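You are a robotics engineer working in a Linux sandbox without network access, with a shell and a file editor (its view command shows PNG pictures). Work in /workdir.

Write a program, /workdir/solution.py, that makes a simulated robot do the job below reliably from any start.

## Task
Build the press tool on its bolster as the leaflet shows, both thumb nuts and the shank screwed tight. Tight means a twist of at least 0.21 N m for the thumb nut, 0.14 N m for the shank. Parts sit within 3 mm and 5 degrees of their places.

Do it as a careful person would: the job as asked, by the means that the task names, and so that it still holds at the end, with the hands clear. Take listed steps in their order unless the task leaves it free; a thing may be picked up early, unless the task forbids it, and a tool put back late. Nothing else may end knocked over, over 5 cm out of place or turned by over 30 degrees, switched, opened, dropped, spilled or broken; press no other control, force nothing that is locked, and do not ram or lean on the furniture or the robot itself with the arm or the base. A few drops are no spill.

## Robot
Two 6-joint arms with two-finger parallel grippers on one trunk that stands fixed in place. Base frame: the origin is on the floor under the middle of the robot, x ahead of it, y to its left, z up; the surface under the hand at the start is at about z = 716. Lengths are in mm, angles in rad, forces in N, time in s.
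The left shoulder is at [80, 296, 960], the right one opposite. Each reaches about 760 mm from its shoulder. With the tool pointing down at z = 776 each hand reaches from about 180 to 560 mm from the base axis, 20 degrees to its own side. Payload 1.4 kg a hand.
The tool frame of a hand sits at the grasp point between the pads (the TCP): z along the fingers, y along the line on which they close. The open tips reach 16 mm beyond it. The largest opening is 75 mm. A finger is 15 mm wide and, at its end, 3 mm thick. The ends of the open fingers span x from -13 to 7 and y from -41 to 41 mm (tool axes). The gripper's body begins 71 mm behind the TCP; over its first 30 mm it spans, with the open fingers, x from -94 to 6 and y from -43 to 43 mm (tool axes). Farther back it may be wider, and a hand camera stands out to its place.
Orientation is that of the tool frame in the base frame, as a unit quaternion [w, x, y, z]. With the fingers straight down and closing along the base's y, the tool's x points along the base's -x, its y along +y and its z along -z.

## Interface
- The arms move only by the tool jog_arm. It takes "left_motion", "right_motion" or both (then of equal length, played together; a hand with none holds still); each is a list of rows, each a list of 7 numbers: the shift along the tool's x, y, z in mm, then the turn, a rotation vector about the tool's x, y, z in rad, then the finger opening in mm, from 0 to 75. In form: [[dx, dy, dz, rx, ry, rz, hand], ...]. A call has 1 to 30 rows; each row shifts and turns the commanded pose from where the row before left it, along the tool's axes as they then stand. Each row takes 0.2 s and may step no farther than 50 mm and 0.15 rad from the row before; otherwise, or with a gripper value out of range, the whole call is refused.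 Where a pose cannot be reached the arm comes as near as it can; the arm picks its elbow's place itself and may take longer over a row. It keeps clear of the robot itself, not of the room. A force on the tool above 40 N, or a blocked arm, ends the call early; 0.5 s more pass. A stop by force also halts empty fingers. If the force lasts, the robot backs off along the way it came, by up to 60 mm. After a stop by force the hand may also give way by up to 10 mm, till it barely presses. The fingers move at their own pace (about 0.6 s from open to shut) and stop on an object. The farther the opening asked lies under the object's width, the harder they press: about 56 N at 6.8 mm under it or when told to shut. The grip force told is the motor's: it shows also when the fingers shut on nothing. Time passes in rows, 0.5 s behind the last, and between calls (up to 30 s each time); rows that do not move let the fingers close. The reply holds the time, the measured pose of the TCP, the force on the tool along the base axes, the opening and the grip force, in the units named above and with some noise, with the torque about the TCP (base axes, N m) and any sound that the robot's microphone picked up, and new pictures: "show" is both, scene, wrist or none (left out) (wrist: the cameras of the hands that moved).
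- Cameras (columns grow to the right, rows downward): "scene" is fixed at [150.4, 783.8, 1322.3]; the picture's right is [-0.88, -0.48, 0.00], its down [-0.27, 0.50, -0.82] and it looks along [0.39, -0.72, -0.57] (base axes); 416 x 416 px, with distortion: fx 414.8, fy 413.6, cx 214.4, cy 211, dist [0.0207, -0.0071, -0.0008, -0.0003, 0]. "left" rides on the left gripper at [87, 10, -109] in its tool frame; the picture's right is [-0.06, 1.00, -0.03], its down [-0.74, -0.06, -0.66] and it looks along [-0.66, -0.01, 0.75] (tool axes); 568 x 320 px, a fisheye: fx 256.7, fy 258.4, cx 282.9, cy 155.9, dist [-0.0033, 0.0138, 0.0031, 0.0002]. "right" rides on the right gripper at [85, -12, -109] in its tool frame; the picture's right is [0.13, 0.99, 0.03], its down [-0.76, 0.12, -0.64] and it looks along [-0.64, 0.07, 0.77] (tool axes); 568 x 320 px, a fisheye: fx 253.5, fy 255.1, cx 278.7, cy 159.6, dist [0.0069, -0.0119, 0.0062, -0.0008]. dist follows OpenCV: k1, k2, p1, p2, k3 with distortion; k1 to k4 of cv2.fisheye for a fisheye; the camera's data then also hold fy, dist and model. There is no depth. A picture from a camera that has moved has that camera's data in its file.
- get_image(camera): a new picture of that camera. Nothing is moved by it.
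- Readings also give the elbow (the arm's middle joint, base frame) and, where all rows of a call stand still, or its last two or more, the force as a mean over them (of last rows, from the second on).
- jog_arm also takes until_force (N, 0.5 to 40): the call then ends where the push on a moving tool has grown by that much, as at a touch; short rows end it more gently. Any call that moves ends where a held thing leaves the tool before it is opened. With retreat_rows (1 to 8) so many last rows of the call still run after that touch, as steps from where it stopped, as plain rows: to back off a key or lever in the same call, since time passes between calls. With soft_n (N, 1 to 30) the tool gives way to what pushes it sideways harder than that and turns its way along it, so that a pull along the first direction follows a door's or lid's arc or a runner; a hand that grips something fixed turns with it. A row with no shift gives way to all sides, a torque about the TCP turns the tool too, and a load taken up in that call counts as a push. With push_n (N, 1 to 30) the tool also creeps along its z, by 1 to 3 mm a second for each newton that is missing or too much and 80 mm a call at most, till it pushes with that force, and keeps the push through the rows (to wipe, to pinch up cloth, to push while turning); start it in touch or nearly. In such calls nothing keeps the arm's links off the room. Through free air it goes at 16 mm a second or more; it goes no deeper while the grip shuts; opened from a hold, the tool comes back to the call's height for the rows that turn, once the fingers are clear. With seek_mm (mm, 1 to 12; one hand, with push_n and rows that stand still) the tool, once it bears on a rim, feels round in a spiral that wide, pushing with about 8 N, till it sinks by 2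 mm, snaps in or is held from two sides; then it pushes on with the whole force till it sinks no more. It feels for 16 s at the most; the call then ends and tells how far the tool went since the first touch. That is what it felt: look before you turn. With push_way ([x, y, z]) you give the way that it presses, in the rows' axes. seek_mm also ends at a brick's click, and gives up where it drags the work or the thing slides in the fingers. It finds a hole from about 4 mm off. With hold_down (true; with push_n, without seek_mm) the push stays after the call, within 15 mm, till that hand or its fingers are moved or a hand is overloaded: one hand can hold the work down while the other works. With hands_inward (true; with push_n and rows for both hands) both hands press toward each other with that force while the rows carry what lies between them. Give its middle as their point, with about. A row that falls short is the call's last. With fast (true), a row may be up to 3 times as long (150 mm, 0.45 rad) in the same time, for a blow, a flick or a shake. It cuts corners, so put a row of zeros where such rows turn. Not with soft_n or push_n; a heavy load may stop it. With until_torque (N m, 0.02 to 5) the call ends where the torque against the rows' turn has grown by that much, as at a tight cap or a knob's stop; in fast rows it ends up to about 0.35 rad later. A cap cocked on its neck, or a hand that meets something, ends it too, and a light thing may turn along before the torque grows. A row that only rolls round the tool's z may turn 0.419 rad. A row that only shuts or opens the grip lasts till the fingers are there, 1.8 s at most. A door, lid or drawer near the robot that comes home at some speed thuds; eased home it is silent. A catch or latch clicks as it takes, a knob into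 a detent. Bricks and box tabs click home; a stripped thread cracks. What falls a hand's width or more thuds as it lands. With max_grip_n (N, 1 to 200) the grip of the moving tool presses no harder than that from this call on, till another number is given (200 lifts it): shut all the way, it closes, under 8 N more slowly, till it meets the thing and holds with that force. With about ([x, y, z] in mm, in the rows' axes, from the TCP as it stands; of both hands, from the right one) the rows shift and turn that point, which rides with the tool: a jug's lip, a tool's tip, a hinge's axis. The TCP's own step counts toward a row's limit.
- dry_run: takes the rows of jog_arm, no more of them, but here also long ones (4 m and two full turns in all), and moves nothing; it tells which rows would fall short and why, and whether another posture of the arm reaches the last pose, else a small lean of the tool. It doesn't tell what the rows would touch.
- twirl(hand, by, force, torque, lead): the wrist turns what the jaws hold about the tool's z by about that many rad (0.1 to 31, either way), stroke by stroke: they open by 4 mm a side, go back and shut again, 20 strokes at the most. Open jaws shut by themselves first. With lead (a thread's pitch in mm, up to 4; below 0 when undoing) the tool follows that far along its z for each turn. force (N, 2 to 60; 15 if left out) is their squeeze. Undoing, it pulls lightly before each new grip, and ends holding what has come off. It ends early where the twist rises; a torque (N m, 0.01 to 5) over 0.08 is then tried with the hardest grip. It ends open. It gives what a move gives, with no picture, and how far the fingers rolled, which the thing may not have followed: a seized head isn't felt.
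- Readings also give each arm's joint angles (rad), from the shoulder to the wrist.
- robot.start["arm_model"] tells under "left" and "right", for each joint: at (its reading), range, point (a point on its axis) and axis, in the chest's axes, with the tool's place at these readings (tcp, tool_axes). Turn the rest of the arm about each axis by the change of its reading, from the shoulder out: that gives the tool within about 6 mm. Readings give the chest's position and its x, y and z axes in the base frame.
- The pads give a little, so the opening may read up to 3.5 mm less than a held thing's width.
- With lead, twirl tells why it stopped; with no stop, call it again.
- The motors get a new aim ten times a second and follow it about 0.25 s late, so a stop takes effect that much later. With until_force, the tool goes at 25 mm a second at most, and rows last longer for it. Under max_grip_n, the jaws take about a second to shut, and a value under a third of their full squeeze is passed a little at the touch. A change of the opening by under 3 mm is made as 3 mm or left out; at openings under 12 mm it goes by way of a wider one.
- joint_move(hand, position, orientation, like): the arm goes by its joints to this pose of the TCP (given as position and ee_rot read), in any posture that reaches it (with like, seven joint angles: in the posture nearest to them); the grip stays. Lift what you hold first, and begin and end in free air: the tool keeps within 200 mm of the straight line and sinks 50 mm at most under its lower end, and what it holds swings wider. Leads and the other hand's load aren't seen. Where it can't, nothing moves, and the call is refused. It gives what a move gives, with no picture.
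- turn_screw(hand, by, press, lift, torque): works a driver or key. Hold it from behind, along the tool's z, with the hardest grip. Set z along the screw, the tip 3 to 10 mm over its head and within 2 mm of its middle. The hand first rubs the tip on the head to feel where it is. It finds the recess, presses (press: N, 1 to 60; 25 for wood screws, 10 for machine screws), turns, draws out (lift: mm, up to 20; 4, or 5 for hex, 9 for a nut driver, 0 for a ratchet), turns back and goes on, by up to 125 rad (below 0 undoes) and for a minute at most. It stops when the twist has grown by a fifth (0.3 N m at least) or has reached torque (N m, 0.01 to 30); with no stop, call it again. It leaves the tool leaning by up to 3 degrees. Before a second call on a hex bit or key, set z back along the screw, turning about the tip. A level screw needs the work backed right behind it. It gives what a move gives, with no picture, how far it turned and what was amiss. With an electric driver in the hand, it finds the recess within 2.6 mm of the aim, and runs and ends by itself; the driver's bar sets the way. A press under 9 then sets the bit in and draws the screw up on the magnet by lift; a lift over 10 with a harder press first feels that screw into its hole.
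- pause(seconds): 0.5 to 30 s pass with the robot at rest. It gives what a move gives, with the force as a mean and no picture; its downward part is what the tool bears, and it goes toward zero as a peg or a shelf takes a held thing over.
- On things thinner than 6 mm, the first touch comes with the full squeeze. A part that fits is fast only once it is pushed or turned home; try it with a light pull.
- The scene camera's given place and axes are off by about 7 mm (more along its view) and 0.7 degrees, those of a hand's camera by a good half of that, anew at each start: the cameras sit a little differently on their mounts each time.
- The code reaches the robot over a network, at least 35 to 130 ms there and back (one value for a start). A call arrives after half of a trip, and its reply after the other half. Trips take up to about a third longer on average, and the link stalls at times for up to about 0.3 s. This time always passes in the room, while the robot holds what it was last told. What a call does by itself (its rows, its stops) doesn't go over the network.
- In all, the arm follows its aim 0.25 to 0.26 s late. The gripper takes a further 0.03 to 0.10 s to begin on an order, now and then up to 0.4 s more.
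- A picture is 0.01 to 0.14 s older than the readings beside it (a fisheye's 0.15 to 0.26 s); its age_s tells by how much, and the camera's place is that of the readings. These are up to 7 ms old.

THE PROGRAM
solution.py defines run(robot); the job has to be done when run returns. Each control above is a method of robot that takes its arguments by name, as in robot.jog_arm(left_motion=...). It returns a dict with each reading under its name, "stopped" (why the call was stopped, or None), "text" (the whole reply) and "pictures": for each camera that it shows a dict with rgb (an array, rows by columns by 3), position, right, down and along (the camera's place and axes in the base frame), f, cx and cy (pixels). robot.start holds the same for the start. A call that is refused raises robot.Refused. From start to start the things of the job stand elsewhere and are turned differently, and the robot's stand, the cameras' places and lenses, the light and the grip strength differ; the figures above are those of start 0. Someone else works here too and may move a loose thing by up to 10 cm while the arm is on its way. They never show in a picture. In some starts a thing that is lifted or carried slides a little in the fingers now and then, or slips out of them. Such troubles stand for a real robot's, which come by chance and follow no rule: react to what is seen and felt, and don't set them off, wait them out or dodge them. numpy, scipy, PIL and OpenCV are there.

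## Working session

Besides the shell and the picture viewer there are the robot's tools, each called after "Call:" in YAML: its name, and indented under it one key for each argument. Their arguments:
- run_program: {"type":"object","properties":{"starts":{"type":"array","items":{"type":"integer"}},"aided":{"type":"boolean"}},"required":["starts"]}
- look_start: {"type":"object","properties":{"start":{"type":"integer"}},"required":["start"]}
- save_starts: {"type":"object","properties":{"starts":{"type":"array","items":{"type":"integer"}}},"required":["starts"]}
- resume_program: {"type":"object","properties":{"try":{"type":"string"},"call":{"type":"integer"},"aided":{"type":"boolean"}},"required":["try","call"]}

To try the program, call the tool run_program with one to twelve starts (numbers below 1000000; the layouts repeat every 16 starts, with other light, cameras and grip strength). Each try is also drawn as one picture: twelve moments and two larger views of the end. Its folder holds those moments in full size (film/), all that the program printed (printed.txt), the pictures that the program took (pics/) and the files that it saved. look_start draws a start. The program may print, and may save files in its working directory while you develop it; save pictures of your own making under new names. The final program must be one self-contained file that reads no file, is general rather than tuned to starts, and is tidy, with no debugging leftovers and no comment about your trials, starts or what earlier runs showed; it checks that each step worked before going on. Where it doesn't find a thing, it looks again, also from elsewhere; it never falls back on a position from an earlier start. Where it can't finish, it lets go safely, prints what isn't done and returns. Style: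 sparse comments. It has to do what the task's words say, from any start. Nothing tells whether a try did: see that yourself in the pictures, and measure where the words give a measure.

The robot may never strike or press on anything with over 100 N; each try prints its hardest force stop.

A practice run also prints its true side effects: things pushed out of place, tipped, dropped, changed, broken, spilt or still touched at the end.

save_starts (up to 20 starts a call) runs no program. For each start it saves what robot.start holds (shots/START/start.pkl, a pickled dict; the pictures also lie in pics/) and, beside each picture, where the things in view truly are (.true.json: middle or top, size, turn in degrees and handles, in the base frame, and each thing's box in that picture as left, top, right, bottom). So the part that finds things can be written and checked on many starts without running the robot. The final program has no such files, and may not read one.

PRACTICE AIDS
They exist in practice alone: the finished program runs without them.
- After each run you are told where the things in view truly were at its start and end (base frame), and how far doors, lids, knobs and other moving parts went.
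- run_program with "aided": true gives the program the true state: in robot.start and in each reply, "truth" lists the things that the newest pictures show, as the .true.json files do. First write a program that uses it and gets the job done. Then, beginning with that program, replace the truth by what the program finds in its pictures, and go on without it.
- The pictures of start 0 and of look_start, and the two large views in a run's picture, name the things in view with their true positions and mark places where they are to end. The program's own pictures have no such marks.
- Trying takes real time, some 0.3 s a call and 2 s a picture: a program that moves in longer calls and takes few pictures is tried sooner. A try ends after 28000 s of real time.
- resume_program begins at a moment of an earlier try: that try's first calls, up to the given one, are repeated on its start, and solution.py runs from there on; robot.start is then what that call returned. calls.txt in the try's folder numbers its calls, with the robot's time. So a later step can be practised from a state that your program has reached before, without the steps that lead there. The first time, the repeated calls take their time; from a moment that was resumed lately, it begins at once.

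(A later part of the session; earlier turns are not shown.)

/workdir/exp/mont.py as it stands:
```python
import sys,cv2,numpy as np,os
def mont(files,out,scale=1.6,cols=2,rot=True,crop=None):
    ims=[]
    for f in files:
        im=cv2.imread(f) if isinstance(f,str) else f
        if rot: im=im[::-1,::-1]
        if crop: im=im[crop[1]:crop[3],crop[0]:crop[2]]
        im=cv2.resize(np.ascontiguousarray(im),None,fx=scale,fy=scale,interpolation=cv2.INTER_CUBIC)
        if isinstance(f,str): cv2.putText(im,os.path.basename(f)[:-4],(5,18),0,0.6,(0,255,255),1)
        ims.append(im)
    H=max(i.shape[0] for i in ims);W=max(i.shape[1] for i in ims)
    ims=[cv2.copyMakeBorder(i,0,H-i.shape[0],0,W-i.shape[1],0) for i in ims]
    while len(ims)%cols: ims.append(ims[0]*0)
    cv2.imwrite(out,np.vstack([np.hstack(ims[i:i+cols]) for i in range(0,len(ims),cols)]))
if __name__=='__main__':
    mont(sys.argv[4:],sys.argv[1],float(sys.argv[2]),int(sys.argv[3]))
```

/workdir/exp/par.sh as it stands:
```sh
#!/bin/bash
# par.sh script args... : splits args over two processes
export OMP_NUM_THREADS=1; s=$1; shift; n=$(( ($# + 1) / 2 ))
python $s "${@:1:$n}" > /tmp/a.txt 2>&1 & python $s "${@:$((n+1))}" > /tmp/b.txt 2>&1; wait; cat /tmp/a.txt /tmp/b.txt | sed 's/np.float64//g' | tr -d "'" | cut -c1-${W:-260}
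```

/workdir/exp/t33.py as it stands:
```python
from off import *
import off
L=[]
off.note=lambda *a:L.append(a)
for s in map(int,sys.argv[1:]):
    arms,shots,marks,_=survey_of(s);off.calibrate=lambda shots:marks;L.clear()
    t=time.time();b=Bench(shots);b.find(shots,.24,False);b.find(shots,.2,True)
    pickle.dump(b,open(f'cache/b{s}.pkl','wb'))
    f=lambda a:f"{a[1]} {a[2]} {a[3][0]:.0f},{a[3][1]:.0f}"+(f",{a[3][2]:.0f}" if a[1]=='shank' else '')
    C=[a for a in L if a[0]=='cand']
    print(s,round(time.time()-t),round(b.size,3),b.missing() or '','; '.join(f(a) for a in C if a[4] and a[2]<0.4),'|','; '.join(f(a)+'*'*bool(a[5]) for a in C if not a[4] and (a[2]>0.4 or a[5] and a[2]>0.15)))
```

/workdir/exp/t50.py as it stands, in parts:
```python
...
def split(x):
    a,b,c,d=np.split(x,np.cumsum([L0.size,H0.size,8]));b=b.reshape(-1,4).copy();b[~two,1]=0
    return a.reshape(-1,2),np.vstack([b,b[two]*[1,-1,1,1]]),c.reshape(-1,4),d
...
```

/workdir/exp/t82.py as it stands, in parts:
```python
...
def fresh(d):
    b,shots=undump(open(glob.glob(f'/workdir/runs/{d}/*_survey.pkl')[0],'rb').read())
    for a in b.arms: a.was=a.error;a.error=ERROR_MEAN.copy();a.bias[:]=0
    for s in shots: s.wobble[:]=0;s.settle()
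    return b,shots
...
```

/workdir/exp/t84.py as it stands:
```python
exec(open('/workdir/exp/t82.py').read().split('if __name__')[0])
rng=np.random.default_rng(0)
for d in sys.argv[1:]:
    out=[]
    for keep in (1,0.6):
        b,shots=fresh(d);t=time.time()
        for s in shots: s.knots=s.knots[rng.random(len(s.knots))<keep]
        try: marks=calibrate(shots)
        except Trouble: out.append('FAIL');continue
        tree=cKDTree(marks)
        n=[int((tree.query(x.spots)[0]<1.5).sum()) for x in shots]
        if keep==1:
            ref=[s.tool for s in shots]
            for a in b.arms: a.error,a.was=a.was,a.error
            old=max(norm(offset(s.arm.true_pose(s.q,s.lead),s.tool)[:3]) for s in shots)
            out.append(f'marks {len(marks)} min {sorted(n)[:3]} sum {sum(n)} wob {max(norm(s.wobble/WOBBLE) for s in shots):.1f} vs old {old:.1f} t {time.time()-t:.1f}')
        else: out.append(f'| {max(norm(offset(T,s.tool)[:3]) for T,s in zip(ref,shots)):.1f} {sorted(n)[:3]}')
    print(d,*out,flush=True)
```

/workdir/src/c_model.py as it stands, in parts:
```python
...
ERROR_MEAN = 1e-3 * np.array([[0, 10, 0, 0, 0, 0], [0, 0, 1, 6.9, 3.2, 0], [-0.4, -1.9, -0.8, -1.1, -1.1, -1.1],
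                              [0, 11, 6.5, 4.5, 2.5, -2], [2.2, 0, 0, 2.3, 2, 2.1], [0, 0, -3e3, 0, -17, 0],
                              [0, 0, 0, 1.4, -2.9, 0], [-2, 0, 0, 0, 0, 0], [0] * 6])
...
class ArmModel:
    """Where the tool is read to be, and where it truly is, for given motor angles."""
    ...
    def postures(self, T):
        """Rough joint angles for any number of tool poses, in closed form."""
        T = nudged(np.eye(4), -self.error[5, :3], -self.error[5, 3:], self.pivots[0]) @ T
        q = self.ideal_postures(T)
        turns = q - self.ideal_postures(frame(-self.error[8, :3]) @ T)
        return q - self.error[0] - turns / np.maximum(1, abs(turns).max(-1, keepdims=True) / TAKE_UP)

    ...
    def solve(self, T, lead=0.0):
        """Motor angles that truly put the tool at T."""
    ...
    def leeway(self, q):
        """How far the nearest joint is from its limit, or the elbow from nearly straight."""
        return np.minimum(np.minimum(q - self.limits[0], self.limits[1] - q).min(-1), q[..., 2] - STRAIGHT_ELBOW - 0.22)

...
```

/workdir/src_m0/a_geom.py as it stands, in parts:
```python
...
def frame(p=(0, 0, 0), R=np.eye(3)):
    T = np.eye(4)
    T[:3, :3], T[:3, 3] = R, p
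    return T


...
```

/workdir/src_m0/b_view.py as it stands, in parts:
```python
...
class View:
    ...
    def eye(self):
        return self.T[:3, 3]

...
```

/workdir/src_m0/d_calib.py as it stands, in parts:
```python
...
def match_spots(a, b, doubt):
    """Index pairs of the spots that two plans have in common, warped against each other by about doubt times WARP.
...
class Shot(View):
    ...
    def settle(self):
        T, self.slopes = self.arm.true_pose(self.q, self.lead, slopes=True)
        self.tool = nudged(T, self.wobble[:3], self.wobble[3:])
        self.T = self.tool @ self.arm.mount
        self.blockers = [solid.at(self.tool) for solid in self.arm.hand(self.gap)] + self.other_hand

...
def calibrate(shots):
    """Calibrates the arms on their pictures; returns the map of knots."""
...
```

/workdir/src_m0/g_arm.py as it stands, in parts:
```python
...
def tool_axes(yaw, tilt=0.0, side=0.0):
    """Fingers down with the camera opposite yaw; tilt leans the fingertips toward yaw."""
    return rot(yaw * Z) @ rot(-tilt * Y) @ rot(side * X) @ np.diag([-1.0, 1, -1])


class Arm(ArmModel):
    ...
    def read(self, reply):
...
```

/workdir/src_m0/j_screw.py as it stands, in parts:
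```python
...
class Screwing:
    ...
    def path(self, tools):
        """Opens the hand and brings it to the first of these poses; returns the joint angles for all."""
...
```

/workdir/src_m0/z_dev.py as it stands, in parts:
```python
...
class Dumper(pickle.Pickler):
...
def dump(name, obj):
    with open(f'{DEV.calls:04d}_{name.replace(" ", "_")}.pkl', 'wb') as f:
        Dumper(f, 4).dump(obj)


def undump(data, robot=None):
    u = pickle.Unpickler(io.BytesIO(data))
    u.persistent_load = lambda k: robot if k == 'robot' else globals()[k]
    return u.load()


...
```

```bash
cd /workdir && cat src/i_hand.py
```

```text
# ---------------------------------------------------------------- handling a part

SLIPS = corners(np.arange(-8, 8.1), [0], np.arange(-7, 7.1))
AIMS = corners(*[np.arange(-4, 4.1, 0.2)] * 2, [0]).reshape(41, 41, 3)
WIGGLE = np.array([12, 20, 16, 22, 22, 18]) * 1e-3
HEFT = 37e-6  # N / mm^3


class Lost(Trouble):
    """A part is not where it was thought to be."""

    def __init__(self, part):
        super().__init__(f"the {part.name} is not where it was")
        self.part = part


class Hold:
    """A part in an arm's fingers. It may slide and pitch between the pads, so both cameras watch it."""

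    def __init__(self, bench, arm):
        self.bench, self.arm, self.part = bench, arm, arm.held
        self.spin = np.eye(4)

    def track(self, shots, hint=0.0):
        """Finds the part between the pads; hint is how much lower than thought a touch suggests it to be."""
        part, others = self.part, [p for p in self.bench.parts if p is not self.part]
        tool, G = shots[0].tool, self.arm.grasp
        part.put(tool @ frame(G[:3, 3] * [1, 0, 1], tool_axes(0, np.arctan2(-G[0, 2], -G[2, 2])).T))
        down = -tool[2, :3] * [1, 0, 1]
        slips = SLIPS + (hint / 2 * down).round()
        surprises = slips - 0.75 * np.outer((slips @ down).clip(*sorted((0, hint))), down)
        pad, shifts = tool @ frame(PAD), slips @ tool[:3, :3].T
        lever = norm(carry(inv(pad), part.skin)[:, ::2]).max()
        pitches = np.arange(-int(0.4 * lever), int(0.4 * lever) + 1) / lever
        turns = [nudged(np.eye(4), turn=pitch * tool[:3, 1], about=pad[:3, 3]) for pitch in pitches]
        depth = 1.0 if shots[1:] else 0.01
        odds = -np.log1p(norm(surprises / [1, 1, depth ** 3]) ** 2) - 1.5 * np.log1p((pitches[:, None] / 0.02) ** 2)
        for shot, lines in zip(shots, (part.rims, part.outline)):
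            points, tangents = lines(shot, others)
            plain = shot.without_edges([p.outline(shot, self.bench.parts) for p in others if p.gap_to(part) < 40])
            odds += [plain.agreement(carry(T, points), tangents @ T[:3, :3].T, shifts) for T in turns]
            odds -= len(points) * (0.015 * norm(surprises) + 0.008 * lever * abs(pitches)[:, None])
        i, j = np.unravel_index(odds.argmax(), odds.shape)
        part.put(frame(shifts[j]) @ turns[i] @ part.T)
        spread = [0.2 + 0.5 * depth, 0.3, 0.7 * depth, 0.004, (0.1 + 0.6 * depth) / lever, 0.008 * (not part.shape.round)]
        DEV.fit = fit_pose([part], shots, others, spread, pad, (2, 1.5, 1.2))
        self.arm.grasp = inv(tool) @ part.T
        note("  track", slips[j, ::2], round(pitches[i] * 1e3), DEV.fit[0][:6] * [1, 1, 1, 1e3, 1e3, 1e3], DEV.fit[1])

    def slide(self, shots, hint):
        """Looks whether the part has slid a long way down, as it can while it is carried."""
        part, tool = self.part, shots[0].tool
        others = [p for p in self.bench.parts if p is not part]
        plains = [shot.without_edges([p.outline(shot, others) for p in others if p.gap_to(part) < 60]) for shot in shots]
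        drops, down = np.arange(-2, 36), tool[:3, :3] @ (-tool[2, :3] * [1, 0, 1])
        shifts = np.outer(np.arange(-3, 4), cross(down, tool[:3, 1]))
        merits = 6 / len(shots) * ((drops < 4) | (abs(drops - hint) < 2))
        for (k, drop), view in itertools.product(enumerate(drops), plains):
            points, tangents = part.at(nudged(part.T, drop * down)).outline(view, others)
            merits[k] += view.agreement(points, tangents, shifts).max() - 0.15 * len(points)
        drop = drops[merits.argmax()]
        note("  slide", hint, drop, merits[drops >= 4].max() - merits[drops < 4].max())
        self.arm.grasp = inv(tool) @ nudged(part.T, drop * (drop >= 4) * down)

    def check(self):
        if self.arm.slipped:
            raise Trouble(f"the {self.part.name} slipped from the fingers")

    def foot(self, seat):
        """Where the part is against its seat."""
        return (self.arm.pose @ self.arm.grasp)[:3, 3] - seat.T[:3, 3]

    def height(self, seat):
        """How far the part's highest end is above its seat."""
        ends = np.outer([-1, 1], np.max(self.part.shape.bores[:, 0], initial=0) * X)
        return carry(inv(seat.T) @ self.arm.pose @ self.arm.grasp, ends)[:, 2].max()

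    def engaged(self, seat):
        foot = self.foot(seat)
        return norm(foot[:2]) < 3.5 and foot[2] < max(seat.mouths, default=0) - 1.5

    def tool(self, seat, shift):
        return nudged(seat.T @ self.spin, shift) @ inv(self.arm.grasp)

    def sight(self, seat, hint=0.0):
        self.check()
        shots = watch(self.bench, self.arm, seat.body)
        clear = self.foot(seat)[2] > max(seat.mouths) + 9
        if clear:
            self.slide(shots, hint)
        self.track(shots, 0.0 if clear else hint)
        note("  SIGHT", self.foot(seat), offset(seat.T @ self.spin, self.arm.pose @ self.arm.grasp)[3:] * 1e3)
        dump("sight", (shots, self.bench.parts, self.part, seat))

    def put(self, stop):
        arm, seat = self.arm, stop.seat
        engaged, top = self.engaged(seat), max(seat.mouths, default=0)
        wanted = inv(seat.T) @ arm.pose if engaged else stop.tool
        across = (wanted @ arm.grasp)[:3, 1]
        self.spin = frame(R=rot((heading(across) - np.pi / 2 if self.part.shape.round else np.pi * (across[1] < 0)) * Z))
        if not engaged:
            withdraw(arm, 30)
            travel(self.bench, arm, self.tool(seat, (top + 14 + self.part.shape.sag) * Z))
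            look(self.bench, arm)
        self.check()
        if seat.mouths:
            post = lookout(self.bench, arm.partner, self.part, [arm.q, arm.postures(self.tool(seat, 0 * Z))])
            if post is not None:
                arm.partner.opening = 0
                travel(self.bench, arm.partner, post)
                look(self.bench, arm.partner)
            self.insert(seat, stop.lift)
            self.part.put(nudged(seat.T, max(0, self.foot(seat)[2]) * (stop.lift == 0) * Z))
        else:
            arm.reach(self.tool(seat, 4 * Z), (3, 3, 2.5))
            self.lower(seat, 0, seat.force)
            self.part.put(nudged(seat.T, self.foot(seat) * [1, 1, 0]))
        self.check()
        release(arm, min(stop.opening, arm.gap + 12))

    def insert(self, seat, goal):
        """Brings the part down to a height over its seat, backing off and starting afresh where it jams."""
        self.sight(seat)
        for force, back in [(6, 0), (12, 0), (18, 3), (18, 3), (18, max(seat.mouths) + 8)] * 2:
            self.enter(seat)
            height = self.lower(seat, goal, min(force, seat.force))
            if height > goal + 1.2:
                self.sight(seat, min((height - level for level in (0, *seat.mouths)), key=abs).clip(-7, 7))
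            if self.height(seat) < goal + max(1.2 if force < seat.force else 2.4, seat.slack / 3):
                return
            if back:
                withdraw(self.arm, back if back < 8 else back - height)
        raise Trouble(f"the {self.part.name} jams")

    def enter(self, seat):
        """Pecks at the likeliest spot that is left until the part has dropped into each opening."""
        arm, odds = self.arm, {mouth: (1 + norm(AIMS / 0.8) ** 2) ** -2 for mouth in seat.mouths}
        for _ in range(9 + 4 * len(seat.mouths)):
            mouth = next((mouth for mouth in seat.mouths if self.height(seat) > mouth - 2), None)
            if mouth is None:
                return
            aim = AIMS.reshape(-1, 3)[blur(odds[mouth], 2.5).argmax()] + mouth * Z
            if arm.reach(self.tool(seat, aim), (2, 2, 2), above=6, tries=4):
                above = self.foot(seat)[2] - seat.mouths[0]
                withdraw(arm, 0 if above < -2 and self.engaged(seat) else 15 - min(above, 0))
                self.sight(seat, max(above, 0))
                continue
            self.sight(seat)
            if arm.reach(self.tool(seat, aim), (0.5, 0.5, 3.5), above=5.5, tries=5, turn=0.03 if self.part.shape.round else 0.004):
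                continue
            arm.dip(max(0, self.foot(seat)[2] - mouth), 2.5)
            foot = self.foot(seat) - mouth * Z
            self.sight(seat, max(foot[2], 0))
            if -2 < self.height(seat) - mouth < -0.5:
                self.lower(seat, mouth - 4, 4)
                self.sight(seat)
            note("PECK", self.part.name, _, aim[:2], foot, self.foot(seat)[:2], self.height(seat) - mouth)
            if self.height(seat) > mouth - 2:
                odds[mouth] *= 1 - 0.6 * np.exp(-(norm(AIMS - foot * [1, 1, 0]) / 0.9) ** 2)
        raise Trouble(f"the {self.part.name} does not go in")

    def lower(self, seat, goal, most):
        """Guides the part down to a height over its seat, pressing and wiggling where it sticks."""
        arm, force = self.arm, 0.0
        height = self.foot(seat)[2]
        while height > goal:
            path = arm.line(self.tool(seat, height * Z), self.tool(seat, max(goal - 2, height - (8 if force else 20)) * Z), 2.5)
            way = np.tanh((path[-1] - arm.solve(self.tool(seat, height * Z))) / 0.003)
            path += path[-1:] * (1 if not force else 14 if seat.stir else 5)
            beats = np.arange(len(path))[::-1, None] * (force > 0)
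            stir = np.sin(2.6 * (beats // 2) + [0, np.pi / 2, 0]) * [1, 1, 0] * (beats > 1) * (force / 2 + 2)
            push = (stir - force / 2 * Z if seat.stir else -force * Z) @ arm.rates()[:3] / STIFFNESS
            push = push / max(1, abs(push).max() / 0.3) + WIGGLE * np.sin(beats * [1.6, 1.9, 1.4, 1.5, 1.3, 1.7])
            arm.send([q + arm.lead(q, way) + extra for q, extra in zip(path, push)])
            before, height = height, self.foot(seat)[2]
            note("  lower", force, self.foot(seat), offset(seat.T @ self.spin, arm.pose @ arm.grasp)[3:] * 1e3, felt(arm)[0])
            if before - height < (1.5 if force else 4):
                if force >= most or force and height < goal + 1.2:
                    break
                force = min(force + 6, most)
        return height


def look(bench, arm, slack=1.0):
    """A registered picture; it is taken again if the arm seems to have crept."""
    for _ in range(2):
        shot, expected = arm.shoot(), arm.bias.copy()
        if arm.held:
            arm.held.put(shot.tool @ arm.grasp)
        if norm((bench.register(shot, slack).wobble - expected) / WOBBLE) < 8:
            break
        note("!! again", shot.wobble / WOBBLE)
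        arm.send([], 3)
    if arm.held:
        arm.held.put(shot.tool @ arm.grasp)
    return shot


def watch(bench, arm, body):
    """Pictures of a body of parts, lined up with its first, from an arm and from the other unless that is parked."""
    shots = [look(bench, viewer, 1.5) for viewer in [arm] + [arm.partner] * (not arm.partner.parked)]
    base, whole = body[0], bench.group(body[0])
    shares = [bench.align(shot, whole, 1.5 * WOBBLE) for shot in shots]
    if max(shares) < 0.45 and bench.settle(whole, shots, 16) < 0.4:
        raise Lost(whole[0])
    if base is not whole[0]:
        before = base.T
        DEV.fit = fit_pose([base], shots, bench.parts, [0.7, 0.7, 0.3, 0.002, 0.002, 0.008])
        move_all([p for p in whole if p.centre[2] > before[2, 3] - 1 and p is not base], base.T @ inv(before))
        note("  base", DEV.fit[0][:6] * [1, 1, 1, 1e3, 1e3, 1e3], DEV.fit[1])
    return [shot for shot, share in zip(shots, shares) if max(bench.align(shot, [base], WOBBLE), share) > 0.45 or shot.arm is arm]


def height_left(bench, arm, part, seat, least):
    """Looks how far a part that was let go still stands above its seat; least is how clearly it has to show."""
    expected = (part.T - seat.T)[2, 3]
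    shots = watch(bench, arm, seat.body)
    plains = [shot.without_edges([p.outline(shot, bench.parts) for p in seat.body if p is not part]) for shot in shots]
    heights = np.arange(-2, max(seat.mouths) + 1.5, 0.5)
    merits = -2.5 * np.log1p(((heights - expected) / 1.5) ** 2)
    for (k, height), view in itertools.product(enumerate(heights), plains):
        part.put(nudged(seat.T, height * Z))
        merits[k] += view.agreement(*part.rims(view, bench.parts), np.zeros((1, 3)))[0]
        merits[k] += 15 * part.tint(view, bench.parts) * (part.colour not in ("grey", "gold"))
    height = heights[merits.argmax()]
    part.put(nudged(seat.T, height * Z))
    DEV.fit = fit_pose([part], shots, bench.parts, [0.5, 0.5, 0.5, 0.004, 0.004, 0.006], reaches=(2, 1.5, 1.2))
    note("SEEN", part.name, expected, height, max(merits), max(merits[abs(heights - height) > 2.5]), best_shift([part], plains, bench.parts, 0.5, 0.5)[0], offset(seat.T, part.T)[:3], DEV.fit[1])
    dump("seen", (shots, bench.parts, part, seat))
    if best_shift([part], plains, bench.parts, 0.5, 0.5)[0] < least:
        raise Lost(part)
    return (part.T - seat.T)[2, 3]


def travel(bench, arm, T):
    """Takes the tool to T. Where room is short there, it lines up above before it comes down."""
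    arm.bias[:] = 0
    goal = arm.solve(T)
    lifted = (raised(arm, goal, T[2, 3] + z) for z in range(0, 100, 8))
    above = next((q for q in lifted if travel_room(bench, arm, q) > 11), goal)
    start = arm.true_pose(above)
    arm.follow(route(bench, arm, above))
    arm.sync()
    if start[2, 3] > T[2, 3] + 4:
        note("  lined up", start[2, 3] - T[2, 3])
        look(bench, arm)
        arm.reach(start, (2, 2, 5), tries=3, turn=0.03)
        arm.follow(arm.line(start, T, 6))


def park(bench, arm):
    if not arm.parked:
        travel(bench, arm, arm.parking)


def make_room(bench, arm):
    """Parks the other arm; this one goes first if it is in the way."""
    try:
        park(bench, arm.partner)
    except Trouble:
        arm.partner.sync()
        park(bench, arm)
        park(bench, arm.partner)


def withdraw(arm, height):
    arm.follow([raised(arm, arm.q, arm.pose[2, 3] + z) for z in np.linspace(0, height, int(height / 7) + 2)[1:]], 1)


def release(arm, opening):
    covered = arm.held.skin[:, 2].max() - carry(arm.pose, TIP * Z)[2] if arm.held else 30
    arm.load = 0.0
    arm.ease()
    arm.grip(opening)
    arm.held, arm.grasp = None, np.eye(4)
    withdraw(arm, 14 + max(0, covered))


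def confirm(bench, part, shot):
    """Updates a part's place from a close picture, or raises Lost."""
    note("  was", setattr(DEV, "before", part.T) or part.centre)
    radius, least, weight = (4, 0.08, 1) if part.shape.round else (12, 0.35, 2.2)
    if len(shot.knots) < 5:
        bench.align(shot, bench.group(part), [2, 2, 1.5, 0, 0, 0])
    share = bench.settle(bench.group(part), [shot], radius)
    evidence = bench.evidence(part, [shot])
    note("  confirm", offset(DEV.before, part.T)[[0, 1, 5]] * [1, 1, 1e3], share, evidence)
    dump("confirm", (shot, bench.parts, part))
    if evidence is not None and min(weight * evidence, share - 0.2) < least * 0.5 ** bench.doubts(part):
        raise Lost(part)


def drag(bench, arm, part, tool, shift):
    """Draws a part along under the fingertips; it has to be looked for afterwards."""
    make_room(bench, arm)
    arm.opening = 0
    travel(bench, arm, nudged(part.T @ tool, 20 * Z))
    confirm(bench, part, look(bench, arm))
    T = part.T @ tool
    arm.reach(nudged(T, 4 * Z), (2, 2, 3), turn=0.05)
    note("DRAG", offset(T, arm.pose)[:3], felt(arm)[0], true_of(arm, part))
    arm.load = -2.0
    arm.follow(arm.line(nudged(T, 4 * Z), T, 2), 2)
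    note("DRAG", offset(T, arm.pose)[:3], felt(arm)[0], true_of(arm, part))
    arm.follow(arm.line(T, nudged(T, shift), 4), 1)
    note("DRAG", offset(T, arm.pose)[:3], felt(arm)[0], true_of(arm, part), shift)
    arm.load = 0.0
    withdraw(arm, 30)
    part.put(nudged(part.T, shift))
    bench.forget(part)


def pick(bench, stop):
    arm, part = stop.arm, stop.part
    part.put(stop.seat.T)
    hover = (14 + max(0, part.solids[0].points[:, 2].max() - carry(part.T @ stop.tool, TIP * Z)[2])) * Z
    make_room(bench, arm)
    arm.opening = stop.opening
    travel(bench, arm, nudged(part.T @ stop.tool, hover))
    confirm(bench, part, look(bench, arm))
    T = part.T @ stop.tool
    arm.reach(nudged(T, hover - 4 * Z), (2.5, 2.5, 5), tries=3, turn=0.03)
    arm.follow(arm.line(nudged(T, hover - 4 * Z), nudged(T, 5 * Z), 6))
    if arm.reach(T, (1.4, 1.4, 1.0), turn=0.03) > 5:
        withdraw(arm, hover[2])
        raise Trouble(f"the fingers do not get down to the {part.name}")
    arm.grip(0)
    note("GRIP", part.name, arm.gap - part.shape.width, offset(T, arm.pose)[:3])
    if not part.shape.width - 2.5 < arm.gap < (span(part.shape, stop.tool) + 1.2 if stop.square else 75):
        release(arm, max(arm.gap + 8, stop.opening))
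        raise Lost(part)
    shot = look(bench, arm)
    if not stop.square:
        bench.settle([part], [shot], 8, np.linspace(-0.6, 0.6, 25))
    arm.held, arm.grasp, arm.load = part, inv(shot.tool) @ part.T, HEFT * part.shape.volume
    if stop.square:
        Hold(bench, arm).track([shot])
    dump("grip", (shot, bench.parts, part))
```

```bash
cd /workdir/exp && ls -d ../runs/03[2-8]_start*/ | while read d; do ls $d*_survey.pkl >/dev/null 2>&1 && basename $d; done | awk -F'start' '{print $2%16, $0}' | sort -n | awk '{a[$1]=a[$1]" "$2} END {for (k in a) print k, a[k]}' | sort -n
export OMP_NUM_THREADS=1; time ./par.sh t84.py 038_start240 038_start250 038_start241 038_start245
```

```text
0  032_start192 034_start208 035_start224 038_start240
1  032_start193 034_start209 038_start241
2  036_start18 036_start34 038_start242
3  032_start195 034_start211 035_start227
4  032_start196 034_start212 035_start228 038_start244
5  032_start197 038_start245
6  032_start198 035_start230 038_start246
7  032_start199 034_start215 035_start231
8  032_start200 034_start216 038_start248
9  034_start217 035_start233
10  032_start202 034_start218 038_start250
11  034_start219 035_start235
12  034_start220 035_start236 038_start252
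13  032_start205 035_start237
14  032_start206 035_start238
15  032_start207 034_start223 038_start255
Traceback (most recent call last):
  File "/workdir/exp/t84.py", line 15, in <module>
    old=max(norm(offset(s.arm.true_pose(s.q,s.lead),s.tool)[:3]) for s in shots)
  File "/workdir/exp/t84.py", line 15, in <genexpr>
    old=max(norm(offset(s.arm.true_pose(s.q,s.lead),s.tool)[:3]) for s in shots)
                        ~~~~~~~~~~~~~~~^^^^^^^^^^^^
  File "/workdir/src/c_model.py", line 103, in true_pose
    terms, (turns, by_shift) = self.error_terms(q, lead), self.take_up(q)
                                                          ~~~~~~~~~~~~^^^
  File "/workdir/src/c_model.py", line 94, in take_up
    turns = slopes @ self.error[8]
                     ~~~~~~~~~~^^^
IndexError: index 8 is out of bounds for axis 0 with size 8
Traceback (most recent call last):
  File "/workdir/exp/t84.py", line 15, in <module>
    old=max(norm(offset(s.arm.true_pose(s.q,s.lead),s.tool)[:3]) for s in shots)
  File "/workdir/exp/t84.py", line 15, in <genexpr>
    old=max(norm(offset(s.arm.true_pose(s.q,s.lead),s.tool)[:3]) for s in shots)
                        ~~~~~~~~~~~~~~~^^^^^^^^^^^^
  File "/workdir/src/c_model.py", line 103, in true_pose
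    terms, (turns, by_shift) = self.error_terms(q, lead), self.take_up(q)
                                                          ~~~~~~~~~~~~^^^
  File "/workdir/src/c_model.py", line 94, in take_up
    turns = slopes @ self.error[8]
                     ~~~~~~~~~~^^^
IndexError: index 8 is out of bounds for axis 0 with size 8
real	0m2.680s
user	0m4.469s
sys	0m0.252s
```

```bash
cd /workdir && cat src/k_job.py && cat src/z_dev.py
```

```text
# ---------------------------------------------------------------- the job

# Tool poses of the left hand for the survey: x, y, z, yaw, tilt, side lean. The right hand mirrors them.
SURVEY = [(250, 420, 165, 0.3, -0.5, 0), (260, 230, 165, -0.2, -0.5, 0.15), (270, 40, 155, -0.1, -0.45, -0.1),
          (390, 0, 155, -1.4, -0.05, 0.1), (470, 70, 155, 0.4, 0, -0.1), (400, 170, 180, -0.4, -0.2, 0),
          (390, 330, 155, 0.9, -0.2, 0.2), (270, 560, 160, 1.0, -0.3, 0), (380, 480, 165, 0, -0.2, -0.1),
          (480, 520, 160, 0.7, 0.2, 0), (510, 400, 155, -0.7, -0.05, 0), (520, 220, 155, 0.1, 0.1, 0.1),
          (470, 50, 160, -0.5, 0.15, 0), (380, 120, 160, 0.8, 0, 0)]

# Rounds of a search: turn of the hand, first and last of the survey's poses, radius searched, evidence asked.
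SEARCHES = [(0, 0, 4, 150, 0.32), (0, 4, 10, 280, 0.28), (0, 10, None, np.inf, 0.22), (0.6, 0, None, np.inf, 0.14)]

# The leaflet's steps: the plate that gives the place, places along it, levels of the seat and of the openings,
# free slide, push, whether to stir, and the thread (length, pitch, twist in N m) that takes it on from there.
Thread = namedtuple("Thread", "length pitch twist")
Step = namedtuple("Step", "name base places level mouths slack force stir thread", defaults=[False, None])
STEPS = [Step("dowel", "bolster", (-DOWEL_X, DOWEL_X), 4, [22], 0, 18),
         Step("die plate", "bolster", (0,), 22, [62], 0, 18),
         Step("spacer", "bolster", (-DOWEL_X, DOWEL_X), 36, [62], 12, 12),
         Step("stripper plate", "bolster", (0,), 46, [62], 0, 18),
         Step("pillar", "bolster", (-PILLAR_X, PILLAR_X), 4, [22], 0, 18),
         Step("spring", "bolster", (-PILLAR_X, PILLAR_X), 22, [104], 20, 6),
         Step("bush", "bolster", (-PILLAR_X, PILLAR_X), 66, [104], 15, 18),
         Step("punch plate", "bolster", (0,), 72, [104, 88], 0, 18),
         Step("thin punch", "punch plate", (-PUNCH_X, PUNCH_X), -24, [14], 0, 12, True),
         Step("thick punch", "punch plate", (0,), -24, [14], 0, 12, True),
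         Step("head plate", "punch plate", (0,), 24, [48, 30], 0, 18),
         Step("thumb nut", "punch plate", (-DOWEL_X, DOWEL_X), 43.5, [48], 0, 6, thread=Thread(7.5, 1.25, 0.21)),
         Step("shank", "head plate", (0,), 8, [12], 0, 6, thread=Thread(6, 1.5, 0.14))]


class Builder:
    def __init__(self, robot):
        self.arms = [Arm(robot, side) for side in ("left", "right")]
        self.arms[0].partner, self.arms[1].partner = self.arms[::-1]
        self.bench, self.stop, self.snags = None, None, 0
        self.tasks = []
        for step in STEPS:
            self.tasks += [("fit", step, x) for x in step.places]
            self.tasks += [("tighten", step, x) for x in step.places[::-1] + step.places[1:] if step.thread]

    @property
    def holder(self):
        return next((arm for arm in self.arms if arm.held), None)

    def survey_poses(self, arm, turn=0.0):
        poses = [frame([x, arm.sign * y, z], tool_axes(arm.sign * yaw + turn, tilt, arm.sign * side))
                 for x, y, z, yaw, tilt, side in SURVEY]
        return [T for T in poses if arm.leeway(arm.postures(T)) > 0.03]

    def survey(self):
        """Calibrates both arms and finds the parts."""
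        def visit(arm, T, rest):
            try:
                arm.follow([arm.solve(T)], rest)
            except Trouble:
                arm.sync()

        visit(self.arms[1], self.arms[1].parking, 0)
        shots = []
        for arm in self.arms:
            taken, fingers = [], []
            for n, T in enumerate(self.survey_poses(arm)):
                arm.opening = 0
                visit(arm, T, 2)
                taken.append((arm.picture(), arm, arm.q, arm.command - arm.q, 0))
                if n in (1, 5):
                    fingers.append((taken[-1][0], 0))
                    for gap in (75, 35):
                        arm.grip(gap)
                        fingers.append((arm.picture(), arm.gap))
            visit(arm, arm.parking, 0)
            arm.fit_mount(fingers)
            shots += [Shot(*state) for state in taken]
        self.bench = Bench(shots)
        for least, any_face in ((0.24, False), (0.2, True)):
            self.bench.find(shots, least, any_face)
        self.search("bolster")
        self.bench.built = self.bench.named("bolster")
        note("SURVEY", self.bench.size, self.bench.missing())
        dump("survey", (self, shots))

    def posts(self, near, turn=0.0):
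        """(arm, pose) for the free poses of the survey, those with the best view of a place first."""
        def cost(post):
            arm, spots = post[0], carry(inv(post[1]), near + 50 * spokes(6))
            rays = carry(inv(arm.mount), spots)
            hidden = np.any([solid.hides(arm.mount[:3, 3], spots) for solid in arm.hand(0)], 0)
            return np.mean(norm(rays) + 400 * (hidden | (abs(rays[:, :2]) > rays[:, 2:] * [1.4, 0.6]).any(1)))

        free = [(arm, T) for arm in self.arms if not arm.held for T in self.survey_poses(arm, turn)
                if clearance(self.bench, arm, T, 0) > 12]
        return sorted(free, key=cost)

    def tour(self, posts):
        shots = []
        for arm, T in sorted(posts, key=lambda post: (post[0].parked, post[0].side)):
            make_room(self.bench, arm)
            arm.opening = 0
            try:
                travel(self.bench, arm, T)
                shots.append(look(self.bench, arm))
            except Trouble:
                arm.sync()
        return shots

    def search(self, name):
        """If such a part is missing, looks for it: near where it was last, then all over, then from other sides."""
        bench, shots = self.bench, []
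        near = bench.missed[-1].centre * [1, 1, 0] if bench.missed else 450 * X
        for turn, first, last, radius, least in SEARCHES:
            if name in bench.missing():
                area = norm(CELLS - near) < radius
                shots += self.tour(self.posts(near, turn)[first:last])
                for _, part in bench.candidates(name, [shot.without(bench.parts) for shot in shots], True, area)[:1]:
                    shots += self.tour(self.posts(part.centre, -0.5)[:3])
                bench.find(shots, least, True, area)
                note("SEARCH", name, near, len(shots), [(p.centre, p.T[2, 2]) for p in bench.named(name)])
                dump("search", (shots, bench))
        if name in bench.missing():
            raise Failure(f"a {name} is nowhere to be seen")

    def shoved(self, group):
        """Looks whether the rack or the bolster was moved with all that it carries, and follows it."""
        before = group[0].T
        shots = self.tour(self.posts(group[0].centre)[:4])
        if self.bench.settle(group, shots, 112) > 0.55 and norm((group[0].T - before)[:3, 3]) > 3:
            return True
        move_all(group, before @ inv(group[0].T))
        return False

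    def move(self, part, goal):
        """Moves the part one leg toward its goal, or what is in its way aside."""
        bench = self.bench
        if not self.holder:
            note("PLAN", part.name, part.centre)
            stops = next(filter(None, next_moves(bench, self.arms, part, goal)), None)
            if not stops:
                raise Failure(f"no hand can bring the {part.name} to its place")
            if isinstance(stops, Drag):
                return drag(bench, *stops)
            self.stop, self.snags = stops[1], 0
            pick(bench, stops[0])
        arm = self.holder
        if self.stop.square:
            onward = arm.held.name == part.name and self.snags < 2
            stops = plan(bench, self.arms, arm.held, goal) if onward else plan_aside(bench, self.arms, arm.held)
            self.stop = stops[1] if stops else self.stop
        Hold(bench, arm).put(self.stop)
        if self.stop.seat is goal:
            height_left(bench, arm, self.stop.part, goal, 0.14)

    def fit(self, step, goal):
        """Works on bringing a part into its seat; True once it has been seen there."""
        bench = self.bench
        self.search(step.name)
        part = min(set(bench.named(step.name)) - set(bench.built), key=lambda p: norm((p.T - goal.T)[:3, 3]))
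        if self.holder or not goal.holds(part):
            self.move(part, goal)
            return False
        if step.thread:
            # One nut alone would tip the head plate, so the first stops just short of it.
            last = all(p in bench.built or p is part for p in bench.named(step.name))
            Screwing(bench, self.arms, part, goal, step.thread).run_down(-0.4 if last else 0.3)
        elif part.shape.round:
            part.put(goal.T)
        bench.built.append(part)
        return True

    def tighten(self, step, goal):
        part = min(self.bench.named(step.name), key=lambda p: norm((p.T - goal.T)[:3, 3]))
        Screwing(self.bench, self.arms, part, goal, step.thread).tighten()
        return True

    def recover(self, setback):
        """Frees the hands after a setback, and sees to a part that has gone astray."""
        bench = self.bench
        self.snags += 1
        for arm in self.arms:
            if not arm.synced:
                arm.send([], 4)
                arm.sync()
            if arm.slipped:
                part, seat = arm.held, self.stop.seat
                part.put(arm.pose @ arm.grasp)
                release(arm, part.shape.width + 9)
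                if seat.mouths and norm((part.T - seat.T)[:2, 3]) < 12:
                    height_left(bench, arm, part, seat, 0.2)
                else:
                    bench.forget(part)
            elif not arm.held and arm.opening == 0 and arm.gap > 3:
                release(arm, arm.gap + 12)
        if isinstance(setback, Lost):
            part = setback.part
            if (bench.loose(part) or not self.shoved(bench.group(part))) and part not in bench.built:
                bench.forget(part)
        if self.holder:
            make_room(bench, self.holder)

    def persist(self, action):
        """Repeats an action until it tells that it is done."""
        setback = None
        for _ in range(14):
            try:
                if setback:
                    self.recover(setback)
                    setback = None
                if action():
                    return
            except (Trouble, ValueError, cv2.error) as trouble:
                note("TROUBLE", trouble, "" if isinstance(trouble, Trouble) else traceback.format_exc())
                print(f"Trying again: {trouble}.")
                setback = trouble
        raise Failure("too many tries came to nothing")

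    def build(self):
        while self.tasks:
            action, step, x = self.tasks[0]
            dump("state_" + action + "_" + step.name, self)
            self.persist(partial(getattr(self, action), step, self.seat(step, x)))
            self.tasks.pop(0)
        dump("state_end", self)

    def seat(self, step, x):
        size, body = self.bench.size, sorted(self.bench.built, key=lambda p: p.name != step.base)
        mouths = [(mouth - step.level) * size for mouth in step.mouths]
        return Seat(frame(np.array([x, 0, step.level]) * size), body, mouths, step.slack, step.force, step.stir)

    def retire(self):
        """Lets go of what is held, on the bench if it can, and takes the hands away."""
        with suppress(Trouble):
            self.recover(None)
            if self.holder:
                stops = self.stop.square and plan_aside(self.bench, self.arms, self.holder.held)
                Hold(self.bench, self.holder).put(stops[1] if stops else self.stop)
        for arm in self.arms * 2:
            with suppress(Trouble):
                if arm.held:
                    release(arm, arm.gap + 12)
                park(self.bench, arm)


def run(robot):
    builder = Builder(robot)
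    try:
        builder.survey()
        builder.build()
        print("The press tool is built and screwed tight.")
    except (Failure, Trouble, robot.Refused) as reason:
        left = dict.fromkeys(f"{action} {step.name}" for action, step, _ in builder.tasks)
        print(f"Stopped: {reason}. Not done: {', '.join(left)}.")
    if builder.bench:
        builder.retire()
# ---------------------------------------------------------------- development only
import pickle, sys, types, io, base64, zlib, time, traceback
np.set_printoptions(precision=1, suppress=True, linewidth=200)
DEV = types.SimpleNamespace(calls=0, time=0.0, log=None, replies=[], pics=0, cap=10000, began=time.time())


def note(*a):
    if DEV.log is None:
        DEV.log = open('log.txt', 'w')
    print(f'[{DEV.calls} {DEV.time:.0f}]', *(f'{x:.2f}' if isinstance(x, (float, np.floating)) else x for x in a), file=DEV.log, flush=True)


class Spy:
    def __init__(self, robot):
        self._r, self.start, self.Refused = robot, robot.start, robot.Refused

    def __getattr__(self, name):
        def call(**k):
            if time.time() - DEV.began > DEV.cap:
                raise RuntimeError('wall cap')
            DEV.calls += 1
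            o = getattr(self._r, name)(**k)
            DEV.time = o.get('time', DEV.time)
            DEV.last = o if 'left_position' in o else DEV.last
            DEV.replies.append((DEV.calls, name, k, {a: b for a, b in o.items() if a != 'pictures'}))
            odd = [l for l in o['text'].splitlines() if not l.startswith(('time:', 'left_', 'right_', 'chest', 'left joints allow', 'right joints allow', 'stops so far'))]
            if name != 'get_image' and (odd or o.get('stopped')):
                note('!!', name, o.get('stopped'), odd)
            return o
        return call


class Dumper(pickle.Pickler):
    def persistent_id(self, obj):
        if isinstance(obj, Spy):
            return 'robot'
        if isinstance(obj, type) and globals().get(obj.__name__) is obj and obj.__module__ == Solid.__module__:
            return obj.__name__

    def reducer_override(self, obj):
        if isinstance(obj, View):
            d = {k: v for k, v in obj.__dict__.items() if k not in ('open_pixels', 'colours', 'grain', 'rgb')}
            white = obj.arm.white if hasattr(obj, 'arm') else 1
            d['_png'] = cv2.imencode('.png', (obj.rgb * white).round().clip(0, 255).astype(np.uint8))[1].tobytes(), white
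            return object.__new__, (type(obj),), d
        return NotImplemented


def _view_state(self, d):
    png, white = d.pop('_png', (None, None))
    self.__dict__.update(d)
    if png is not None:
        self.rgb = (cv2.imdecode(np.frombuffer(png, np.uint8), 1) / white).astype(np.float32)


View.__setstate__ = _view_state


def dump(name, obj):
    with open(f'{DEV.calls:04d}_{name.replace(" ", "_")}.pkl', 'wb') as f:
        Dumper(f, 4).dump(obj)


def undump(data, robot=None):
    u = pickle.Unpickler(io.BytesIO(data))
    u.persistent_load = lambda k: robot if k == 'robot' else globals()[k]
    return u.load()


def felt(arm):
    return np.array(DEV.last[arm.side + '_ft_force']), np.array(DEV.last[arm.side + '_torque']) * 1e3


final_run = globals().get('run')


def run(robot):
    robot, t = Spy(robot), time.time()
    DEV.last, DEV.began = robot.start, t
    try:
        (globals().get('experiment') or final_run)(robot)
    except Exception:
        note(traceback.format_exc())
        print("EXC", traceback.format_exc().splitlines()[-1])
    finally:
        note('END wall', time.time() - t)
        pickle.dump(DEV.replies, open('replies.pkl', 'wb'))


def true_of(arm, part):
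    if not getattr(DEV, 'aided', 0):
        return ''
    things = arm.robot.get_image(camera=arm.side).get('truth', [])
    things = things if isinstance(things, list) else sum(things.values(), [])
    return [(t['centre'], t['yaw'], t['tilt']) for t in things if part.name in str(t.get('name', t))]
```

```bash
cd /workdir && cat >> src/z_dev.py <<'EOF'


def _arm_state(self, d):
    self.__dict__.update(d)
    if len(self.error) == 8:
        self.error = np.vstack([self.error, np.zeros(6)])
        self.error_cov = np.pad(self.error_cov, (0, 6)) + 1e-12 * np.eye(54)


ArmModel.__setstate__ = _arm_state
EOF
cd exp; export OMP_NUM_THREADS=1; time ./par.sh t84.py 038_start240 038_start250 038_start241 038_start245 038_start242 035_start227 038_start244 038_start246 035_start231 038_start248 035_start233 035_start235 038_start252 035_start237 035_start238 038_start255
```

```text
038_start240 marks 93 min [0, 9, 9] sum 504 wob 4.2 vs old 11.2 t 1.5 FAIL
038_start250 marks 102 min [11, 11, 11] sum 478 wob 3.6 vs old 18.4 t 1.5 FAIL
038_start241 marks 115 min [9, 10, 11] sum 538 wob 1.9 vs old 5.6 t 1.5 FAIL
038_start245 marks 117 min [12, 12, 12] sum 593 wob 2.8 vs old 4.6 t 1.9 | 2.4 [3, 4, 6]
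038_start242 marks 98 min [7, 8, 9] sum 478 wob 2.2 vs old 13.9 t 1.5 | 4.7 [2, 3, 3]
035_start227 marks 103 min [8, 8, 10] sum 504 wob 1.8 vs old 13.1 t 1.4 | 1.0 [4, 4, 6]
038_start244 marks 121 min [9, 13, 13] sum 607 wob 2.6 vs old 8.7 t 2.0 | 1.5 [4, 6, 8]
038_start246 marks 123 min [9, 12, 13] sum 570 wob 2.2 vs old 18.1 t 1.7 FAIL
035_start231 marks 126 min [14, 14, 14] sum 618 wob 2.3 vs old 13.7 t 1.7 | 0.7 [7, 8, 10]
038_start248 marks 102 min [7, 7, 10] sum 542 wob 2.3 vs old 8.9 t 1.6 | 1.8 [2, 4, 4]
035_start233 marks 121 min [10, 12, 12] sum 608 wob 1.5 vs old 14.2 t 1.7 | 1.0 [4, 6, 7]
035_start235 marks 118 min [9, 10, 13] sum 562 wob 2.2 vs old 11.0 t 1.9 | 3.8 [4, 6, 7]
038_start252 marks 106 min [8, 9, 9] sum 545 wob 1.5 vs old 13.3 t 1.7 | 1.5 [3, 4, 4]
035_start237 marks 93 min [9, 11, 11] sum 492 wob 2.7 vs old 23.3 t 1.7 FAIL
035_start238 marks 125 min [11, 12, 12] sum 581 wob 2.1 vs old 8.5 t 2.2 | 1.1 [5, 6, 6]
038_start255 marks 121 min [10, 12, 13] sum 591 wob 2.6 vs old 7.9 t 1.9 | 7.6 [0, 5, 5]
real	0m26.899s
user	0m45.412s
sys	0m0.549s
```

```bash
cd /workdir/exp; cat > t100.py <<'EOF'
exec(open('/workdir/exp/t82.py').read().split('if __name__')[0])
for d in sys.argv[1:]:
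    b,shots=fresh(d)
    n=sum(len(match_spots(a.spots,c.spots,1.0)) for a,c in itertools.combinations(shots,2))
    marks=calibrate(shots);tree=cKDTree(marks)
    k=[int((tree.query(x.spots)[0]<1.5).sum()) for x in shots]
    rng=np.random.default_rng(0);e=[];f=0
    for a in b.arms:
        for _ in range(60):
            T=frame([rng.uniform(250,700),a.sign*rng.uniform(-100,550),rng.uniform(10,160)],tool_axes(rng.uniform(-1,1),rng.uniform(-0.3,0.8),0))
            q=a.postures(T)
            if a.leeway(q)>0.03:
                try: e.append(abs(a.solve(T)-q).max())
                except Trouble: f+=1
    print(int(d[9:])%16,d,'knots',sum(len(s.knots) for s in shots),'links',n,sorted(k)[:2],'post-solve %.0f %.0f'%(np.median(e)*1e3,max(e)*1e3),f,flush=True)
    pickle.dump((b.arms,shots,marks,None),open(f'cache/n{int(d[9:])}.pkl','wb')) if 0 else None
EOF
export OMP_NUM_THREADS=1; time ./par.sh t100.py $(ls -d ../runs/03[2458]_start*/ | while read d; do ls $d*_survey.pkl >/dev/null 2>&1 && basename $d; done) | sort -n
```

```text
0 032_start192 knots 739 links 793 [3, 8] post-solve 16 152 0
0 034_start208 knots 668 links 1129 [3, 9] post-solve 16 117 1
0 035_start224 knots 669 links 825 [0, 7] post-solve 13 101 0
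0 038_start240 knots 728 links 785 [0, 9] post-solve 10 71 0
1 032_start193 knots 827 links 1198 [8, 12] post-solve 9 27 0
1 034_start209 knots 728 links 1045 [9, 14] post-solve 9 47 0
1 038_start241 knots 761 links 897 [9, 10] post-solve 11 20 0
2 038_start242 knots 583 links 805 [7, 8] post-solve 10 38 1
3 032_start195 knots 519 links 681 [8, 10] post-solve 11 47 2
3 034_start211 knots 693 links 1068 [10, 11] post-solve 14 42 1
3 035_start227 knots 684 links 862 [8, 8] post-solve 11 52 0
4 032_start196 knots 574 links 546 [7, 10] post-solve 15 88 0
4 034_start212 knots 571 links 923 [7, 10] post-solve 14 53 0
4 035_start228 knots 824 links 750 [9, 10] post-solve 14 78 1
4 038_start244 knots 794 links 1311 [9, 13] post-solve 15 42 0
5 032_start197 knots 824 links 842 [10, 10] post-solve 10 71 0
5 038_start245 knots 856 links 1340 [12, 12] post-solve 12 64 0
6 032_start198 knots 696 links 1143 [7, 10] post-solve 13 76 0
6 035_start230 knots 763 links 1139 [8, 9] post-solve 12 27 0
6 038_start246 knots 791 links 982 [9, 12] post-solve 12 63 0
7 032_start199 knots 697 links 1329 [10, 13] post-solve 13 34 0
7 034_start215 knots 866 links 1265 [10, 11] post-solve 15 61 0
7 035_start231 knots 880 links 1192 [14, 14] post-solve 11 49 0
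8 032_start200 knots 730 links 1352 [6, 10] post-solve 12 31 0
8 034_start216 knots 849 links 1470 [7, 10] post-solve 12 27 0
8 038_start248 knots 698 links 1172 [7, 7] post-solve 11 34 0
9 034_start217 knots 738 links 1311 [6, 14] post-solve 14 111 0
9 035_start233 knots 811 links 1378 [10, 12] post-solve 14 103 1
10 032_start202 knots 686 links 815 [9, 12] post-solve 10 74 0
10 034_start218 knots 849 links 930 [9, 13] post-solve 13 85 0
10 038_start250 knots 752 links 595 [11, 11] post-solve 11 41 0
11 034_start219 knots 799 links 621 [8, 9] post-solve 7 45 0
11 035_start235 knots 808 links 745 [9, 10] post-solve 11 23 0
12 034_start220 knots 891 links 865 [9, 9] post-solve 16 55 0
12 035_start236 knots 660 links 866 [5, 7] post-solve 17 60 0
12 038_start252 knots 761 links 920 [8, 9] post-solve 15 52 0
13 032_start205 knots 601 links 613 [5, 8] post-solve 13 45 0
13 035_start237 knots 725 links 945 [9, 11] post-solve 13 96 0
14 032_start206 knots 719 links 920 [12, 12] post-solve 12 44 0
14 035_start238 knots 976 links 1082 [11, 12] post-solve 13 24 0
15 032_start207 knots 904 links 1488 [12, 12] post-solve 11 72 0
15 034_start223 knots 730 links 1567 [13, 13] post-solve 8 27 0
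15 038_start255 knots 1014 links 1276 [10, 12] post-solve 10 70 0
real	0m55.994s
user	1m38.724s
sys	0m0.544s
```

```bash
cd /workdir/exp; cat >> off.py <<'EOF'
def survey_of(s):
    """(arms, shots, marks) of a start, recalibrated with the present model"""
    fn=f'/workdir/exp/cache/n{s}.pkl'
    if not os.path.exists(fn):
        b,shots=undump(open(sorted(glob.glob(f'/workdir/runs/0[3-9]?_start{s}/*_survey.pkl'))[-1],'rb').read())
        for a in b.arms: a.error=ERROR_MEAN.copy();a.bias[:]=0
        for x in shots: x.wobble[:]=0;x.settle()
        marks=calibrate(shots)
        with open(fn,'wb') as f: Dumper(f,4).dump((b.arms,shots,marks,None))
    return undump(open(fn,'rb').read())
EOF
sed -i 's/arms,shots,marks,_=survey_of(s);off.calibrate=lambda shots:marks;L.clear()/off.calibrate=calibrate;arms,shots,marks,_=survey_of(s);off.calibrate=lambda shots:marks;L.clear()/' t33.py
export OMP_NUM_THREADS=1; time ./par.sh t33.py 240 241 242 227 244 245 246 231 248 233 250 235 252 237 238 255
```

```text
240 30 0.926   | head plate 0.41 330,-243*; thin punch 0.43 427,336; bush 0.23 306,27*; shank 0.16 441,695,11*
241 31 0.972   | thin punch 0.45 498,213; spacer 0.31 179,531*
242 31 0.969   | 
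227 31 0.965   | head plate 0.2 335,-217*
244 34 0.955 [shank]  | spacer 0.25 494,484*
245 31 0.967   | head plate 0.31 338,-193*; thin punch 0.51 603,160
246 33 0.997   | 
231 31 0.985   | spacer 0.3 284,-78*; shank 0.2 557,-699,12*; thumb nut 0.16 630,-698*
248 32 0.97   | thin punch 0.43 373,462; bush 0.29 327,169*
233 31 0.967   | thin punch 0.46 601,438; bush 0.3 333,-112*
250 31 0.966   | thin punch 0.45 526,115; bush 0.3 350,-111*; spacer 0.23 335,40*
235 31 0.992   | shank 0.18 279,-696,12*
252 29 0.968   | 
237 31 0.979   | bush 0.36 435,65*
238 32 0.977   | spacer 0.36 376,169*
255 33 0.95   | head plate 0.36 256,81*; thumb nut 0.18 878,576*; spacer 0.18 195,396*
real	4m30.877s
user	8m40.520s
sys	0m2.244s
```

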